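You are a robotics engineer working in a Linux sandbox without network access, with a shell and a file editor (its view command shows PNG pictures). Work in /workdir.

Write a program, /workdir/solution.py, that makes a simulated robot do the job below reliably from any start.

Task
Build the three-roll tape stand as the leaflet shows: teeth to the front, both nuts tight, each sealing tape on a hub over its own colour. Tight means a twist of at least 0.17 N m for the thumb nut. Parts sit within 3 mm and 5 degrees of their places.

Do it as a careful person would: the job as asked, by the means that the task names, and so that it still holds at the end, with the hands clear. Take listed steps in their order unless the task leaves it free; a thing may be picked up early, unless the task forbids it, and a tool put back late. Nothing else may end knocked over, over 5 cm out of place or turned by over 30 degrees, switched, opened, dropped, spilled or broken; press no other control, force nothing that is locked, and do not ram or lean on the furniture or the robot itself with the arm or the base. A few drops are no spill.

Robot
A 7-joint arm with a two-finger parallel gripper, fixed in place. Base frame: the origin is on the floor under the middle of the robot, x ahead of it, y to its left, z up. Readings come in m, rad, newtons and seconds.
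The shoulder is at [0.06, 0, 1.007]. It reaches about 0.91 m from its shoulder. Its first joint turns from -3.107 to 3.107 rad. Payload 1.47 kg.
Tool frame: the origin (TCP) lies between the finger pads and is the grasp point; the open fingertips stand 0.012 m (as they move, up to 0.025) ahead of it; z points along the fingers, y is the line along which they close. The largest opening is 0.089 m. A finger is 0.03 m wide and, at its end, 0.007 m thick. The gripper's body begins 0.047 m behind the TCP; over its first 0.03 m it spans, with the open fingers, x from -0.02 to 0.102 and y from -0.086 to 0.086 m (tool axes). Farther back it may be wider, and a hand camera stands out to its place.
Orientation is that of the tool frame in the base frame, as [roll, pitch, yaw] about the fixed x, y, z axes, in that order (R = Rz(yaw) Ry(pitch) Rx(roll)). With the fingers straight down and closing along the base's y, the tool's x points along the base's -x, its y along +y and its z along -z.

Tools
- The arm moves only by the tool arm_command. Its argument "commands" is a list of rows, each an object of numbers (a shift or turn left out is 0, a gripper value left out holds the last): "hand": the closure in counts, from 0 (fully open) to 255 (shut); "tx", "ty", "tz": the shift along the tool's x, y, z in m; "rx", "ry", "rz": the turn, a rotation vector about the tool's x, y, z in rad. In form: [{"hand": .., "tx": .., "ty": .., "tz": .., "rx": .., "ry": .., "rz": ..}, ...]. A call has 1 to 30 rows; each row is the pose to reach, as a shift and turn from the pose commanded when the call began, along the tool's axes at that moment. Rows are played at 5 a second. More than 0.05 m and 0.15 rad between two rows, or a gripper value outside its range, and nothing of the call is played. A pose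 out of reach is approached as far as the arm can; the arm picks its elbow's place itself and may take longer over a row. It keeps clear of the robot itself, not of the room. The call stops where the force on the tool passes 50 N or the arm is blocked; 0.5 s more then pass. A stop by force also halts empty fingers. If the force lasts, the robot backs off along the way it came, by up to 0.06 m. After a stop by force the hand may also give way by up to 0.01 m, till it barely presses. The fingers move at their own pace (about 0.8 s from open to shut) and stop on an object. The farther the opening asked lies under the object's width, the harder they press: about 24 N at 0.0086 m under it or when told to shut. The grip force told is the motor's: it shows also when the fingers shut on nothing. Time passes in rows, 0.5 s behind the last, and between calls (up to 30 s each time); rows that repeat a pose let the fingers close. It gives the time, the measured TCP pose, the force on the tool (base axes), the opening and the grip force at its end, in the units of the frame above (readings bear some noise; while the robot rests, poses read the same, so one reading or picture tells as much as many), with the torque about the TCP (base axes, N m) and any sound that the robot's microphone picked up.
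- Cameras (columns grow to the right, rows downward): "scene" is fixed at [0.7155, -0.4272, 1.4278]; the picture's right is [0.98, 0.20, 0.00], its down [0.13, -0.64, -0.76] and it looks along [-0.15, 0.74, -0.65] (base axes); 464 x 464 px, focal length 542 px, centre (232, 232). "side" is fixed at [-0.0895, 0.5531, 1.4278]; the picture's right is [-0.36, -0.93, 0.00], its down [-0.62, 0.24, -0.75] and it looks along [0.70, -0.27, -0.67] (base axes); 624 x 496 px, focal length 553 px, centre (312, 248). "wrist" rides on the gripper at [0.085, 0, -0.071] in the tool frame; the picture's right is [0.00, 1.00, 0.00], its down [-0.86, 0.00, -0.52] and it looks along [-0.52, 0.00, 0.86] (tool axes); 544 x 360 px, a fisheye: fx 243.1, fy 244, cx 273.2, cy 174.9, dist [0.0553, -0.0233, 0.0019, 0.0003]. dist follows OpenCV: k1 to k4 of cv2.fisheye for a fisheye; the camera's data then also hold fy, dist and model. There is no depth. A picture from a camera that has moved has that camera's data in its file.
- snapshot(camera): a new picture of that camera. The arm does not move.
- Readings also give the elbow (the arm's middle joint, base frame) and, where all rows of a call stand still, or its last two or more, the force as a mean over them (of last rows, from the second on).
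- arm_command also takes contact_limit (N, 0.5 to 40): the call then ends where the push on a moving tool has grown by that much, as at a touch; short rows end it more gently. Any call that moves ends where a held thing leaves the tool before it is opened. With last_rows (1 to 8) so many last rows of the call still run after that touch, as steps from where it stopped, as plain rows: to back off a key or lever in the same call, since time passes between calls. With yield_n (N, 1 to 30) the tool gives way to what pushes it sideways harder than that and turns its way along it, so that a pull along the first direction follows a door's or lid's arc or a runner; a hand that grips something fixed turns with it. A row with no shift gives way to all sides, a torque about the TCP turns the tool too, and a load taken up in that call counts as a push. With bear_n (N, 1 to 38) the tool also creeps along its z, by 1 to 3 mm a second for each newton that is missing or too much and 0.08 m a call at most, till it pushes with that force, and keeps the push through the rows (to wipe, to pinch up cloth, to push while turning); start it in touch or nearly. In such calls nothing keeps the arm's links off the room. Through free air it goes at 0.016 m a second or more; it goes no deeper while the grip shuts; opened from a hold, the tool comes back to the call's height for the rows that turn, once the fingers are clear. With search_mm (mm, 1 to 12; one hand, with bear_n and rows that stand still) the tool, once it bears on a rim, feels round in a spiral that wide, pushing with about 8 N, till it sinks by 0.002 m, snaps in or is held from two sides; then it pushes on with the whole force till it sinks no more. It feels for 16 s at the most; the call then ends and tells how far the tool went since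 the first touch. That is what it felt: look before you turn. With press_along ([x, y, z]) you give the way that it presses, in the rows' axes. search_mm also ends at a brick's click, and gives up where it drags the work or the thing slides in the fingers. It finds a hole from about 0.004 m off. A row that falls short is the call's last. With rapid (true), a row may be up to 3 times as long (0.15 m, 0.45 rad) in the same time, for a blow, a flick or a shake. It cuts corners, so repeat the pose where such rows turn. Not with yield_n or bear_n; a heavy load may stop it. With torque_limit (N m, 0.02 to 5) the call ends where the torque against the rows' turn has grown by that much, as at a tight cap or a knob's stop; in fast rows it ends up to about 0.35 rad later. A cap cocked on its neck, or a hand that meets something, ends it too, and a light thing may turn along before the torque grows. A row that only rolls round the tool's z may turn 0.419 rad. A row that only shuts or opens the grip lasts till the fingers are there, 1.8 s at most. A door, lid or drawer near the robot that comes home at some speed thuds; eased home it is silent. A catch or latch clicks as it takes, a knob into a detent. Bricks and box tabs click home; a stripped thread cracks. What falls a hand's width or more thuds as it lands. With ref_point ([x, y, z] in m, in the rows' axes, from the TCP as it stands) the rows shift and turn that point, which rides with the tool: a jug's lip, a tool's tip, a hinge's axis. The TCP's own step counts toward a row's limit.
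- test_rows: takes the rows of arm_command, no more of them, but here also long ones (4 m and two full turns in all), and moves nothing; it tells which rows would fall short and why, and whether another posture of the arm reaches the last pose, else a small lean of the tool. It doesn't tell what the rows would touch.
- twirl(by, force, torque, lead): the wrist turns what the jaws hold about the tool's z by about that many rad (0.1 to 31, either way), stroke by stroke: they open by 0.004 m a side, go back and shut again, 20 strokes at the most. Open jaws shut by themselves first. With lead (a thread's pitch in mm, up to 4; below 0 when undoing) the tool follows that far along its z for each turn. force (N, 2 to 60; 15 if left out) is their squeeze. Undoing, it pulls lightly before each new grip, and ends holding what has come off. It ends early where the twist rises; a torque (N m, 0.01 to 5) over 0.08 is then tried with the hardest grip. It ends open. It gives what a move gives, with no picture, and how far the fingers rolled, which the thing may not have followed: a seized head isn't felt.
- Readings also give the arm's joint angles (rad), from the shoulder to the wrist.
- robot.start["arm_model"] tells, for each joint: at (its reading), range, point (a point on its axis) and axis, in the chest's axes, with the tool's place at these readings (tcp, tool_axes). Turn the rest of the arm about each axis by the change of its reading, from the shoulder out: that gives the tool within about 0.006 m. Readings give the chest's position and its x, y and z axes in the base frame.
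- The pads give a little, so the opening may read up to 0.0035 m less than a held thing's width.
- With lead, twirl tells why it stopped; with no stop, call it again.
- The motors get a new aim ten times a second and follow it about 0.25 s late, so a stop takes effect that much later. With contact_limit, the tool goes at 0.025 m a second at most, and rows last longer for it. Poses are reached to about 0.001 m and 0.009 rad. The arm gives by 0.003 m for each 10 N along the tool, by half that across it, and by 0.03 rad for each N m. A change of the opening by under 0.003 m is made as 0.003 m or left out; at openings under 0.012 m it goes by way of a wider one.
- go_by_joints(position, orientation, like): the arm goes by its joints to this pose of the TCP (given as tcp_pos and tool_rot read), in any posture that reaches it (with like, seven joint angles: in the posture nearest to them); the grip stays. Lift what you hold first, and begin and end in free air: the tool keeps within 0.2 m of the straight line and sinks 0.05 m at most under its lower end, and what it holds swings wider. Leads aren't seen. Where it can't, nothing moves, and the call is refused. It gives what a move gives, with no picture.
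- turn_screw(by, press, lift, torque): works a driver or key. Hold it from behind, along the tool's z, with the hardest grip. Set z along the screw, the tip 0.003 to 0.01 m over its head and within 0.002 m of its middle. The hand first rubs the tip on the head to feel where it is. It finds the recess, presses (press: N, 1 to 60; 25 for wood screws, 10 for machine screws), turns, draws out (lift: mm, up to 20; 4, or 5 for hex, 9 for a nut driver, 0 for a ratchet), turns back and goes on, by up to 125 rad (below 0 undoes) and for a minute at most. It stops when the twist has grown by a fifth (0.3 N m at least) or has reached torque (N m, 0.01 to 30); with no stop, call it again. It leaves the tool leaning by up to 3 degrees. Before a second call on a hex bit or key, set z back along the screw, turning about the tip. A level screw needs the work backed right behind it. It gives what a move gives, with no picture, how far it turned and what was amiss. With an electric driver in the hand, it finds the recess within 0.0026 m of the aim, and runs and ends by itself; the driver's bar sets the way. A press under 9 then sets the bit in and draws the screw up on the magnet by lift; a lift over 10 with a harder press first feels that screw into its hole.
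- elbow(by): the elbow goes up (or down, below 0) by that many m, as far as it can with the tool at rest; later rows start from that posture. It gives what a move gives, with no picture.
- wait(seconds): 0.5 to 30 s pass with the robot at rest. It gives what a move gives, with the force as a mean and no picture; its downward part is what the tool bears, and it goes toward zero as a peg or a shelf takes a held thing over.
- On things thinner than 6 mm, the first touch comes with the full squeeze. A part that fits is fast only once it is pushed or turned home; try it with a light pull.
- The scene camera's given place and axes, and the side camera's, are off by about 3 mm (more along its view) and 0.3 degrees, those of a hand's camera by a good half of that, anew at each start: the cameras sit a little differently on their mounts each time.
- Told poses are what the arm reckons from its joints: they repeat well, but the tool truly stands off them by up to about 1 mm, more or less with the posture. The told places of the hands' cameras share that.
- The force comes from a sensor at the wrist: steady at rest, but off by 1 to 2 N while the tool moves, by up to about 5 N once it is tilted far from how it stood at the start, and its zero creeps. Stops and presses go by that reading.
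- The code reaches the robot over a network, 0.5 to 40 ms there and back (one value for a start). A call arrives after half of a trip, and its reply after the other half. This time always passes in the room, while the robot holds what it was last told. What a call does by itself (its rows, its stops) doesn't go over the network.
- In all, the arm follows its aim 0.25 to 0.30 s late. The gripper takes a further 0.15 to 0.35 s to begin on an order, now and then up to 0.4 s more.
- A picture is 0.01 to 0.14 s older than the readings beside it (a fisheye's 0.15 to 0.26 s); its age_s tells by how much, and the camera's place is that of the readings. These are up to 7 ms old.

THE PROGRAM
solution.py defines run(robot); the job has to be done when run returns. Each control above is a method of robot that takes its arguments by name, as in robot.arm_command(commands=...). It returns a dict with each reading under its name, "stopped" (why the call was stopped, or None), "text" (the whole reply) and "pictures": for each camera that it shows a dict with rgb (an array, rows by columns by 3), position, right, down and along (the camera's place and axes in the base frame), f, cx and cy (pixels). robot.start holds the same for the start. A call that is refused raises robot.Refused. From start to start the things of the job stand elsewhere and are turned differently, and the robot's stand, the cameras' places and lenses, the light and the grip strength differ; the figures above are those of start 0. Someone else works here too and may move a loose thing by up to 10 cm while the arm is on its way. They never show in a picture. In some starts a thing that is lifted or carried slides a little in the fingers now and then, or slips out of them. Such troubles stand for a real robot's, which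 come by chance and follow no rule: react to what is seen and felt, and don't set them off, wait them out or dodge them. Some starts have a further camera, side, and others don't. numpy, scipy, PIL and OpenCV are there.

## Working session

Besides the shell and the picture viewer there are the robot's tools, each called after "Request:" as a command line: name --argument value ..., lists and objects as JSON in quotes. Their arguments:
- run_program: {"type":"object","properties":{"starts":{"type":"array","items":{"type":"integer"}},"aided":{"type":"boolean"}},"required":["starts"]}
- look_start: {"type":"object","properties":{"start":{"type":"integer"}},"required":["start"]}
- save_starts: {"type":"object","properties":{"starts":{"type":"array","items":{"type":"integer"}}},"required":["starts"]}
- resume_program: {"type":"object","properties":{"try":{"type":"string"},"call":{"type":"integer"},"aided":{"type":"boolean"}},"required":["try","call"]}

Start 0 reads:
t: 0.0
tcp_pos: [0.4571, -0.0758, 1.0022]
tool_rot: [-3.14, 0.0, -3.138]
ft_force: [0.0, 0.0, 0.0]
wrist_torque: [0.0, 0.0, 0.0]
width: 0.0889
grasp_force: 0.0
joint angles: [-1.709, -0.876, 1.119, 2.131, 0.764, 1.513, 2.299]
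elbow: [0.1362, 0.2019, 1.2121]
chest position: [0.0, -0.0003, 1.0068]
chest axes: [[1.0, 0.0002, 0.0], [-0.0002, 1.0, 0.0], [0.0, 0.0, 1.0]]
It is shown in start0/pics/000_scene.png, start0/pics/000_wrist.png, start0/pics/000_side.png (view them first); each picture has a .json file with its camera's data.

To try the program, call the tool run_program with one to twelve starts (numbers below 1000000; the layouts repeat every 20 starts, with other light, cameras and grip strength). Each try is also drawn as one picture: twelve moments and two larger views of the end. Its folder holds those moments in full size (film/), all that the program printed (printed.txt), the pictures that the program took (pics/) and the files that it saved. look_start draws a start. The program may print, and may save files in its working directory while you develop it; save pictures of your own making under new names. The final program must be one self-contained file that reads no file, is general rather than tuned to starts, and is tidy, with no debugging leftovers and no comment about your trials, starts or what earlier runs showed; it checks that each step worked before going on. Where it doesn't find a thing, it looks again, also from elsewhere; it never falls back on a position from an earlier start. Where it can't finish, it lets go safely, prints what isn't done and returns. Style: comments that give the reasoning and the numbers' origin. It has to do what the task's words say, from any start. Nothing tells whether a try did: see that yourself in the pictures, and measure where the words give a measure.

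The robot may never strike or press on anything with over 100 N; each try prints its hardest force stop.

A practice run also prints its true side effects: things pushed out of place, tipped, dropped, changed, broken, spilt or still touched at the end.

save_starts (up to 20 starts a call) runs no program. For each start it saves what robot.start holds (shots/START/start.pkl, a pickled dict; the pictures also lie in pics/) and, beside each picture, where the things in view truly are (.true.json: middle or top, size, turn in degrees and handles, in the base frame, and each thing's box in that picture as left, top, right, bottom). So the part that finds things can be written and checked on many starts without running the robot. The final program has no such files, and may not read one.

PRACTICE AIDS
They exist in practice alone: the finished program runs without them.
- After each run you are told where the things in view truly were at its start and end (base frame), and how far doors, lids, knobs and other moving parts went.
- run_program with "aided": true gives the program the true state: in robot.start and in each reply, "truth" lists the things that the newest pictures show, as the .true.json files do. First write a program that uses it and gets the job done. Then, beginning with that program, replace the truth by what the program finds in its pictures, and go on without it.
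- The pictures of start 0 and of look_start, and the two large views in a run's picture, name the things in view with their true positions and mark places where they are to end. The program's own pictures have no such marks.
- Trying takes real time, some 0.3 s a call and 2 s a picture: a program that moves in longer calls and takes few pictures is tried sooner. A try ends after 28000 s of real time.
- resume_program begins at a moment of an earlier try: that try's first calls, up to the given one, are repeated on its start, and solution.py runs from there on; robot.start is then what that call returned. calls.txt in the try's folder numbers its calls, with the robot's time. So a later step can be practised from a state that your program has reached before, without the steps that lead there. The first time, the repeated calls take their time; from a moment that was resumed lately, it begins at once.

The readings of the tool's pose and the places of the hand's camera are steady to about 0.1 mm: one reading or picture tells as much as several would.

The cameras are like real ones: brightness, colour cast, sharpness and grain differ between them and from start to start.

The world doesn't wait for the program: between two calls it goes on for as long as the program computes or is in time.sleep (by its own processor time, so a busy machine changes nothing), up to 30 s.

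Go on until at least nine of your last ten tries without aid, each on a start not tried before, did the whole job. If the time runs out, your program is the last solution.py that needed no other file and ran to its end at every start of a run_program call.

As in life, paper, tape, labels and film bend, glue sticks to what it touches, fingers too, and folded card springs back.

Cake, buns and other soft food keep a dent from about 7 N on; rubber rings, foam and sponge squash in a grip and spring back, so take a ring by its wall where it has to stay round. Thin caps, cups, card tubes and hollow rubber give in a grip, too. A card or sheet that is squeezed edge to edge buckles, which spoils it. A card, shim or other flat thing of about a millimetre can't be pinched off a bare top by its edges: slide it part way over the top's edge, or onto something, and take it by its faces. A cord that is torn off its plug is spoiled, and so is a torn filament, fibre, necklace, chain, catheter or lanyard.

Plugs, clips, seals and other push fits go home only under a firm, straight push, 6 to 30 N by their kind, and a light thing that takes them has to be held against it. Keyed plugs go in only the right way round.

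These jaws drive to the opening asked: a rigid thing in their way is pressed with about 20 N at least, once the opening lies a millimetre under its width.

```bash
cd /workdir; ls -laR . | head -50; cat start0/pics/*.json; nproc; free -g; python3 -c "import cv2, scipy, numpy, sys; print(cv2.__version__, scipy.__version__, numpy.__version__, sys.version)"
```

```text
.:
total 16
drwxr-xr-x  4 agent agent 4096 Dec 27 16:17 .
drwxr-xr-x 22 root  root  4096 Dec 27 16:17 ..
drwxr-xr-x  2 agent agent 4096 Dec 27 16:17 pics
drwxr-xr-x  3 agent agent 4096 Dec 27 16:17 start0

./pics:
total 8
drwxr-xr-x 2 agent agent 4096 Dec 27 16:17 .
drwxr-xr-x 4 agent agent 4096 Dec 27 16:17 ..

./start0:
total 12
drwxr-xr-x 3 agent agent 4096 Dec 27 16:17 .
drwxr-xr-x 4 agent agent 4096 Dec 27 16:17 ..
drwxr-xr-x 2 agent agent 4096 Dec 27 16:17 pics

./start0/pics:
total 1148
drwxr-xr-x 2 agent agent   4096 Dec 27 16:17 .
drwxr-xr-x 3 agent agent   4096 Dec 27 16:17 ..
-rw-r--r-- 1 agent agent    198 Jan  1  1970 000_scene.json
-rw-r--r-- 1 agent agent 379604 Jan  1  1970 000_scene.png
-rw-r--r-- 1 agent agent    199 Jan  1  1970 000_side.json
-rw-r--r-- 1 agent agent 474126 Jan  1  1970 000_side.png
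-rw-r--r-- 1 agent agent    270 Jan  1  1970 000_wrist.json
-rw-r--r-- 1 agent agent 296652 Jan  1  1970 000_wrist.png
{"position": [0.7155, -0.4272, 1.4278], "right": [0.9794, 0.2021, 0.0], "down": [0.1319, -0.6391, -0.7577], "along": [-0.1532, 0.7421, -0.6526], "f": 541.5, "cx": 232.0, "cy": 232.0, "age_s": 0.047}{"position": [-0.0895, 0.5531, 1.4278], "right": [-0.3568, -0.9342, 0.0], "down": [-0.6225, 0.2378, -0.7457], "along": [0.6966, -0.2661, -0.6663], "f": 552.7, "cx": 312.0, "cy": 248.0, "age_s": 0.04}{"position": [0.3717, -0.0766, 1.0724], "right": [-0.0031, 1.0, 0.0003], "down": [0.855, 0.0025, 0.5186], "along": [0.5186, 0.0018, -0.855], "f": 243.1, "cx": 273.2, "cy": 174.9, "fy": 244.0, "dist": [0.0553, -0.0233, 0.0019, 0.0003], "model": "fisheye", "age_s": 0.194}2
               total        used        free      shared  buff/cache   available
Mem:               3           0           3           0           0           3
Swap:              0           0           0
4.12.0 1.16.1 2.3.5 3.13.15 (main, Aug  5 2026, 12:25:43) [GCC 15.3.0]
```

View /workdir/start0/pics/000_scene.png

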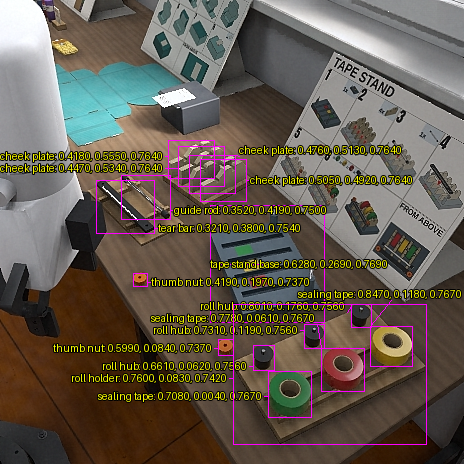

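View /workdir/start0/pics/000_wrist.png

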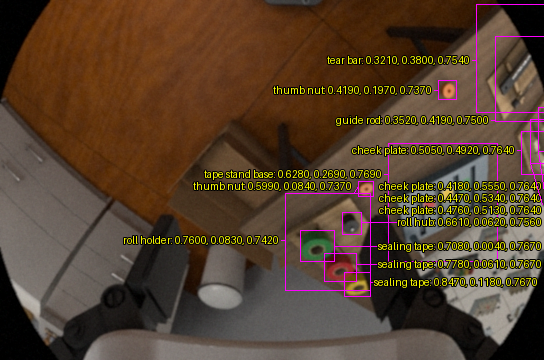

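View /workdir/start0/pics/000_side.png

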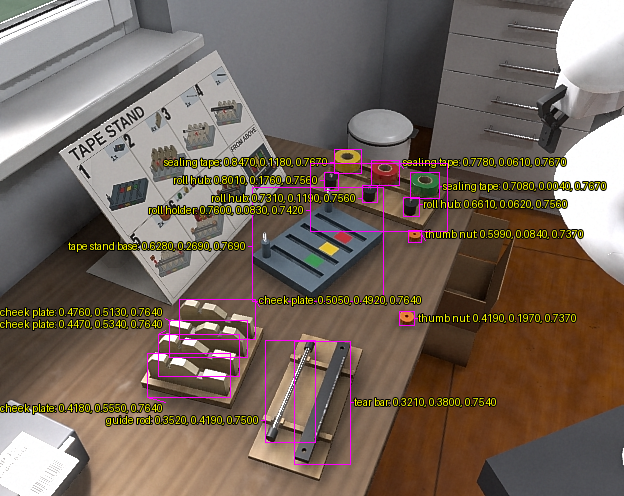

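Request:
save_starts --starts '[0,1,2,3,4,5,6,7,8,9,10,11,12,13,14,15,16,17,18,19]'

```text
shots/0: start.pkl, pics/000_scene.true.json, pics/000_wrist.true.json, pics/000_side.true.json
shots/1: start.pkl, pics/000_scene.true.json, pics/000_wrist.true.json, pics/000_side.true.json
shots/2: start.pkl, pics/000_scene.true.json, pics/000_wrist.true.json, pics/000_side.true.json
shots/3: start.pkl, pics/000_scene.true.json, pics/000_wrist.true.json, pics/000_side.true.json
shots/4: start.pkl, pics/000_scene.true.json, pics/000_wrist.true.json, pics/000_side.true.json
shots/5: start.pkl, pics/000_scene.true.json, pics/000_wrist.true.json, pics/000_side.true.json
shots/6: start.pkl, pics/000_scene.true.json, pics/000_wrist.true.json, pics/000_side.true.json
shots/7: start.pkl, pics/000_scene.true.json, pics/000_wrist.true.json, pics/000_side.true.json
shots/8: start.pkl, pics/000_scene.true.json, pics/000_wrist.true.json, pics/000_side.true.json
shots/9: start.pkl, pics/000_scene.true.json, pics/000_wrist.true.json, pics/000_side.true.json
shots/10: start.pkl, pics/000_scene.true.json, pics/000_wrist.true.json, pics/000_side.true.json
shots/11: start.pkl, pics/000_scene.true.json, pics/000_wrist.true.json, pics/000_side.true.json
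shots/12: start.pkl, pics/000_scene.true.json, pics/000_wrist.true.json, pics/000_side.true.json
shots/13: start.pkl, pics/000_scene.true.json, pics/000_wrist.true.json, pics/000_side.true.json
shots/14: start.pkl, pics/000_scene.true.json, pics/000_wrist.true.json, pics/000_side.true.json
shots/15: start.pkl, pics/000_scene.true.json, pics/000_wrist.true.json, pics/000_side.true.json
shots/16: start.pkl, pics/000_scene.true.json, pics/000_wrist.true.json, pics/000_side.true.json
shots/17: start.pkl, pics/000_scene.true.json, pics/000_wrist.true.json, pics/000_side.true.json
shots/18: start.pkl, pics/000_scene.true.json, pics/000_wrist.true.json, pics/000_side.true.json
shots/19: start.pkl, pics/000_scene.true.json, pics/000_wrist.true.json, pics/000_side.true.json
```

```bash
cd /workdir; ls -la shots/0 shots/0/pics; cat shots/0/pics/000_scene.true.json; python3 -c "
import pickle
d=pickle.load(open('shots/0/start.pkl','rb'))
for k,v in d.items():
    if k=='pictures':
        for c,p in v.items(): print(c,{a:(b if a!='rgb' else b.shape) for a,b in p.items()})
    else: print(k,v)
"
```

```text
shots/0:
total 2128
drwxr-xr-x  3 agent agent    4096 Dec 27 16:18 .
drwxr-xr-x 22 agent agent    4096 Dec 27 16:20 ..
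drwxr-xr-x  2 agent agent    4096 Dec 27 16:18 pics
-rw-r--r--  1 agent agent 2165074 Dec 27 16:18 start.pkl

shots/0/pics:
total 1128
drwxr-xr-x 2 agent agent   4096 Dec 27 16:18 .
drwxr-xr-x 3 agent agent   4096 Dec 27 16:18 ..
-rw-r--r-- 1 agent agent    198 Jan  1  1970 000_scene.json
-rw-r--r-- 1 agent agent 366193 Jan  1  1970 000_scene.png
-rw-r--r-- 1 agent agent   2764 Jan  1  1970 000_scene.true.json
-rw-r--r-- 1 agent agent    199 Jan  1  1970 000_side.json
-rw-r--r-- 1 agent agent 464691 Jan  1  1970 000_side.png
-rw-r--r-- 1 agent agent   2765 Jan  1  1970 000_side.true.json
-rw-r--r-- 1 agent agent    270 Jan  1  1970 000_wrist.json
-rw-r--r-- 1 agent agent 286716 Jan  1  1970 000_wrist.png
-rw-r--r-- 1 agent agent   2701 Jan  1  1970 000_wrist.true.json
{"time_s": 0.0, "things": [{"name": "tape stand base", "centre": [0.628, 0.269, 0.769], "size": [0.208, 0.144, 0.079], "yaw": 118.0, "tilt": 0, "foot_top_z": [0.73, 0.809], "box": [210, 205, 324, 322]}, {"name": "cheek plate", "centre": [0.418, 0.555, 0.764], "size": [0.012, 0.12, 0.056], "yaw": -36.0, "tilt": 0, "foot_top_z": [0.736, 0.792], "box": [168, 140, 214, 178]}, {"name": "cheek plate", "centre": [0.447, 0.534, 0.764], "size": [0.012, 0.12, 0.056], "yaw": -36.0, "tilt": 0, "foot_top_z": [0.736, 0.792], "box": [178, 146, 224, 186]}, {"name": "cheek plate", "centre": [0.476, 0.513, 0.764], "size": [0.012, 0.12, 0.056], "yaw": 144.0, "tilt": 0, "foot_top_z": [0.736, 0.792], "box": [189, 155, 235, 193]}, {"name": "cheek plate", "centre": [0.505, 0.492, 0.764], "size": [0.012, 0.12, 0.056], "yaw": -36.0, "tilt": 0, "foot_top_z": [0.736, 0.792], "box": [200, 159, 246, 201]}, {"name": "sealing tape", "centre": [0.778, 0.061, 0.767], "size": [0.058, 0.058, 0.024], "yaw": -51.0, "tilt": 0, "foot_top_z": [0.755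, 0.779], "box": [321, 348, 364, 391]}, {"name": "roll hub", "centre": [0.661, 0.062, 0.756], "size": [0.031, 0.031, 0.04], "yaw": -51.0, "tilt": 0, "foot_top_z": [0.736, 0.776], "box": [253, 345, 274, 370]}, {"name": "sealing tape", "centre": [0.847, 0.118, 0.767], "size": [0.058, 0.058, 0.024], "yaw": -51.0, "tilt": 0, "foot_top_z": [0.755, 0.779], "box": [370, 326, 412, 366]}, {"name": "roll hub", "centre": [0.731, 0.119, 0.756], "size": [0.031, 0.031, 0.04], "yaw": -51.0, "tilt": 0, "foot_top_z": [0.736, 0.776], "box": [304, 324, 324, 348]}, {"name": "sealing tape", "centre": [0.708, 0.004, 0.767], "size": [0.058, 0.058, 0.024], "yaw": -51.0, "tilt": 0, "foot_top_z": [0.755, 0.779], "box": [268, 371, 311, 417]}, {"name": "roll hub", "centre": [0.801, 0.176, 0.756], "size": [0.031, 0.031, 0.04], "yaw": -51.0, "tilt": 0, "foot_top_z": [0.736, 0.776], "box": [351, 304, 371, 327]}, {"name": "guide rod", "centre": [0.352, 0.419, 0.75], "size": [0.17, 0.014, 0.014], "yaw": -39.0, "tilt": 9, "foot_top_z": [0.742, 0.758], "box": [121, 175, 170, 219]}, {"name": "tear bar", "centre": [0.321, 0.38, 0.754], "size": [0.2, 0.02, 0.015], "yaw": -39.0, "tilt": 0, "foot_top_z": [0.746, 0.761], "box": [96, 180, 154, 233]}, {"name": "thumb nut", "centre": [0.419, 0.197, 0.737], "size": [0.024, 0.024, 0.014], "yaw": -133.0, "tilt": 0, "foot_top_z": [0.73, 0.744], "box": [133, 273, 147, 286]}, {"name": "thumb nut", "centre": [0.599, 0.084, 0.737], "size": [0.024, 0.024, 0.014], "yaw": -1.0, "tilt": 0, "foot_top_z": [0.73, 0.744], "box": [218, 339, 233, 355]}, {"name": "roll holder", "centre": [0.76, 0.083, 0.742], "size": [0.14, 0.256, 0.025], "yaw": -51.0, "tilt": 0, "foot_top_z": [0.73, 0.755], "box": [233, 304, 426, 444]}]}stopped None
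text t: 0.0
tcp_pos: [0.4571, -0.0758, 1.0022]
tool_rot: [-3.14, 0.0, -3.138]
ft_force: [0.0, 0.0, 0.0]
wrist_torque: [0.0, 0.0, 0.0]
width: 0.0889
grasp_force: 0.0
joint angles: [-1.709, -0.876, 1.119, 2.131, 0.764, 1.513, 2.299]
elbow: [0.1362, 0.2019, 1.2121]
chest position: [0.0, -0.0003, 1.0068]
chest axes: [[1.0, 0.0002, 0.0], [-0.0002, 1.0, 0.0], [0.0, 0.0, 1.0]]
t 0.0
tcp_pos [0.4571, -0.0758, 1.0022]
tool_rot [-3.14, 0.0, -3.138]
ft_force [0.0, 0.0, 0.0]
wrist_torque [0.0, 0.0, 0.0]
width 0.0889
grasp_force 0.0
joint angles [-1.709, -0.876, 1.119, 2.131, 0.764, 1.513, 2.299]
elbow [0.1362, 0.2019, 1.2121]
chest position [0.0, -0.0003, 1.0068]
chest axes [[1.0, 0.0002, 0.0], [-0.0002, 1.0, 0.0], [0.0, 0.0, 1.0]]
scene {'position': array([ 0.7155, -0.4272,  1.4278]), 'right': array([0.9794, 0.2021, 0.    ]), 'down': array([ 0.1319, -0.6391, -0.7577]), 'along': array([-0.1532,  0.7421, -0.6526]), 'f': 541.5, 'cx': 232.0, 'cy': 232.0, 'age_s': 0.047, 'rgb': (464, 464, 3)}
wrist {'position': array([ 0.3717, -0.0766,  1.0724]), 'right': array([-3.1e-03,  1.0e+00,  3.0e-04]), 'down': array([0.855 , 0.0025, 0.5186]), 'along': array([ 0.5186,  0.0018, -0.855 ]), 'f': 243.1, 'cx': 273.2, 'cy': 174.9, 'fy': 244.0, 'dist': array([ 0.0553, -0.0233,  0.0019,  0.0003]), 'model': 'fisheye', 'age_s': 0.194, 'rgb': (360, 544, 3)}
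side {'position': array([-0.0895,  0.5531,  1.4278]), 'right': array([-0.3568, -0.9342,  0.    ]), 'down': array([-0.6225,  0.2378, -0.7457]), 'along': array([ 0.6966, -0.2661, -0.6663]), 'f': 552.7, 'cx': 312.0, 'cy': 248.0, 'age_s': 0.04, 'rgb': (496, 624, 3)}
arm_model {'at': [-1.7092, -0.87703, 1.11928, 2.13052, 0.76515, 1.5139, 2.29877], 'range': [[-3.05433, 3.05433], [-2.02458, 2.05949], [-3.05433, 3.05433], [-0.05236, 3.15905], [-3.05433, 3.05433], [-1.65806, 3.10669], [-3.05433, 3.05433]], 'point': [[0.06, 0.0, 0.0], [0.06, 0.0, 0.0], [0.0911, 0.2231, 0.1874], [0.1358, 0.2021, 0.205], [0.4061, -0.0191, 0.2418], [0.4061, -0.0191, 0.2418], [0.4569, -0.0758, 0.1449]], 'axis': [[0.0, 0.0, 1.0], [0.9904, -0.1379, 0.0], [0.106, 0.7615, 0.6395], [0.5115, 0.5098, -0.6918], [0.6663, -0.7437, -0.0554], [0.7448, 0.6673, -0.0003], [0.0009, -0.0014, -1.0]], 'slides': [False, False, False, False, False, False, False], 'tcp': [0.457, -0.076, -0.0049], 'tool_axes': [[-1.0, -0.0027, -0.0008], [-0.0027, 1.0, -0.0014], [0.0009, -0.0014, -1.0]]}
```

```bash
cd /workdir; mkdir -p v; python3 -c "
import pickle,cv2,numpy as np,json
ims=[]
for s in range(20):
    d=pickle.load(open(f'shots/{s}/start.pkl','rb'))
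    P=d['pictures']
    print(s,d['tcp_pos'],d['tool_rot'],{c:(p['rgb'].shape,p['position'].round(2).tolist(),p['f']) for c,p in P.items() if c!='wrist'}, d['chest position'])
    im=cv2.resize(P['scene']['rgb'][:,:,::-1],(400,400)).copy()
    cv2.putText(im,str(s),(5,20),0,0.7,(0,255,255),2)
    ims.append(im)
cv2.imwrite('v/scenes_a.png',np.vstack([np.hstack(ims[i*4:i*4+4]) for i in range(3)]))
cv2.imwrite('v/scenes_b.png',np.vstack([np.hstack(ims[i*4:i*4+4]) for i in range(3,5)]))
d=pickle.load(open(f'shots/0/start.pkl','rb'))
cv2.imwrite('v/a.png',cv2.resize(d['pictures']['scene']['rgb'][40:300,240:,::-1],None,fx=4,fy=4,interpolation=cv2.INTER_CUBIC))
cv2.imwrite('v/b.png',cv2.resize(d['pictures']['side']['rgb'][120:490,120:470,::-1],None,fx=3.5,fy=3.5,interpolation=cv2.INTER_CUBIC))
"
```

```text
0 [0.4571, -0.0758, 1.0022] [-3.14, 0.0, -3.138] {'scene': ((464, 464, 3), [0.72, -0.43, 1.43], 541.5), 'side': ((496, 624, 3), [-0.09, 0.55, 1.43], 552.7)} [0.0, -0.0003, 1.0068]
1 [0.4549, -0.0861, 1.0794] [-3.141, 0.0, 3.142] {'scene': ((464, 464, 3), [0.74, -0.42, 1.34], 529.8), 'side': ((496, 624, 3), [0.82, -0.62, 2.22], 681.4)} [-0.0001, -0.0, 1.0071]
2 [0.3097, 0.3152, 1.0476] [-3.141, 0.002, -3.142] {'scene': ((464, 464, 3), [0.84, -0.38, 1.33], 542.6), 'side': ((496, 624, 3), [-0.23, 0.5, 1.33], 619.8)} [0.0001, 0.0002, 1.0072]
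3 [0.4554, -0.0868, 1.0131] [-3.14, 0.002, -3.142] {'scene': ((464, 464, 3), [0.18, -0.74, 1.55], 535.6), 'side': ((496, 624, 3), [-0.0, -1.24, 2.08], 681.4)} [-0.0, -0.0001, 1.007]
4 [0.4268, 0.321, 1.0267] [3.142, 0.0, 3.141] {'scene': ((464, 464, 3), [-0.26, 0.41, 1.43], 414.7), 'side': ((496, 624, 3), [0.71, -0.32, 1.43], 585.0)} [-0.0001, 0.0, 1.0069]
5 [0.3703, 0.1235, 1.088] [-3.14, 0.0, -3.14] {'scene': ((464, 464, 3), [-0.28, 0.34, 1.37], 458.3), 'side': ((496, 624, 3), [0.74, -0.48, 1.37], 640.7)} [-0.0001, -0.0, 1.0069]
6 [0.416, 0.1627, 1.0728] [3.14, -0.002, 3.138] {'scene': ((464, 464, 3), [-0.36, 0.7, 1.68], 637.4), 'side': ((496, 624, 3), [0.57, -0.4, 1.46], 617.6)} [0.0001, -0.0, 1.0071]
7 [0.1887, 0.3473, 1.0379] [-3.142, 0.0, -3.141] {'scene': ((464, 464, 3), [0.46, -0.43, 1.45], 544.1), 'side': ((496, 624, 3), [0.46, -0.73, 2.2], 681.4)} [0.0, 0.0001, 1.0071]
8 [0.521, 0.0038, 0.9959] [3.142, 0.0, -3.14] {'scene': ((464, 464, 3), [-0.09, 0.51, 1.39], 500.5), 'side': ((496, 624, 3), [0.94, -0.77, 1.58], 681.4)} [-0.0, 0.0001, 1.0067]
9 [0.288, 0.3071, 1.058] [3.14, 0.0, -3.14] {'scene': ((464, 464, 3), [0.39, -0.37, 1.34], 514.0), 'side': ((496, 624, 3), [-0.28, 0.42, 1.34], 577.2)} [-0.0, 0.0, 1.0071]
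10 [0.128, 0.5114, 1.0028] [-3.141, -0.002, 3.141] {'scene': ((464, 464, 3), [0.53, -0.39, 1.48], 553.0), 'side': ((496, 624, 3), [0.69, -0.95, 1.97], 681.4)} [-0.0001, 0.0001, 1.0069]
11 [0.3915, -0.235, 1.0443] [-3.142, -0.002, 3.14] {'scene': ((464, 464, 3), [0.1, 0.45, 1.45], 468.1), 'side': ((496, 624, 3), [-0.04, 0.73, 2.19], 681.4)} [-0.0002, 0.0001, 1.007]
12 [0.1322, 0.3649, 1.0838] [-3.14, 0.002, -3.14] {'scene': ((464, 464, 3), [0.56, -0.45, 1.45], 528.6), 'side': ((496, 624, 3), [0.75, -1.09, 1.8], 681.4)} [0.0001, -0.0, 1.0069]
13 [0.4233, 0.1184, 1.0467] [3.142, 0.002, -3.141] {'scene': ((464, 464, 3), [-0.45, 0.28, 1.8], 608.9), 'side': ((496, 624, 3), [0.89, -0.78, 2.08], 681.4)} [0.0002, -0.0002, 1.0071]
14 [0.4242, 0.324, 1.0099] [3.141, 0.0, 3.142] {'scene': ((464, 464, 3), [0.72, -0.22, 1.61], 513.2), 'side': ((496, 624, 3), [-0.18, 0.47, 1.39], 573.2)} [0.0001, -0.0, 1.0069]
15 [0.2839, 0.388, 1.0806] [-3.141, 0.0, -3.141] {'scene': ((464, 464, 3), [0.81, -0.68, 1.51], 637.4), 'side': ((496, 624, 3), [-0.59, 0.32, 1.51], 681.4)} [0.0, 0.0001, 1.0071]
16 [0.46, -0.0523, 1.0726] [3.142, 0.0, -3.14] {'scene': ((464, 464, 3), [-0.64, 0.51, 1.55], 637.4), 'side': ((496, 624, 3), [0.71, -0.38, 1.37], 580.1)} [0.0, -0.0001, 1.0069]
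17 [0.4525, -0.098, 1.0137] [-3.141, 0.002, -3.14] {'scene': ((464, 464, 3), [-0.14, 0.54, 1.47], 480.9), 'side': ((496, 624, 3), [0.48, 0.88, 1.47], 544.3)} [-0.0001, 0.0, 1.0072]
18 [0.3016, -0.4251, 1.0264] [-3.142, 0.0, 3.14] {'scene': ((464, 464, 3), [0.3, 0.55, 1.45], 487.6), 'side': ((496, 624, 3), [-0.41, -1.2, 1.89], 681.4)} [0.0, 0.0, 1.0071]
19 [0.2098, 0.33, 1.0482] [3.142, 0.0, 3.142] {'scene': ((464, 464, 3), [0.5, -0.3, 1.49], 482.2), 'side': ((496, 624, 3), [0.5, -0.6, 2.22], 681.4)} [-0.0, -0.0002, 1.007]
```

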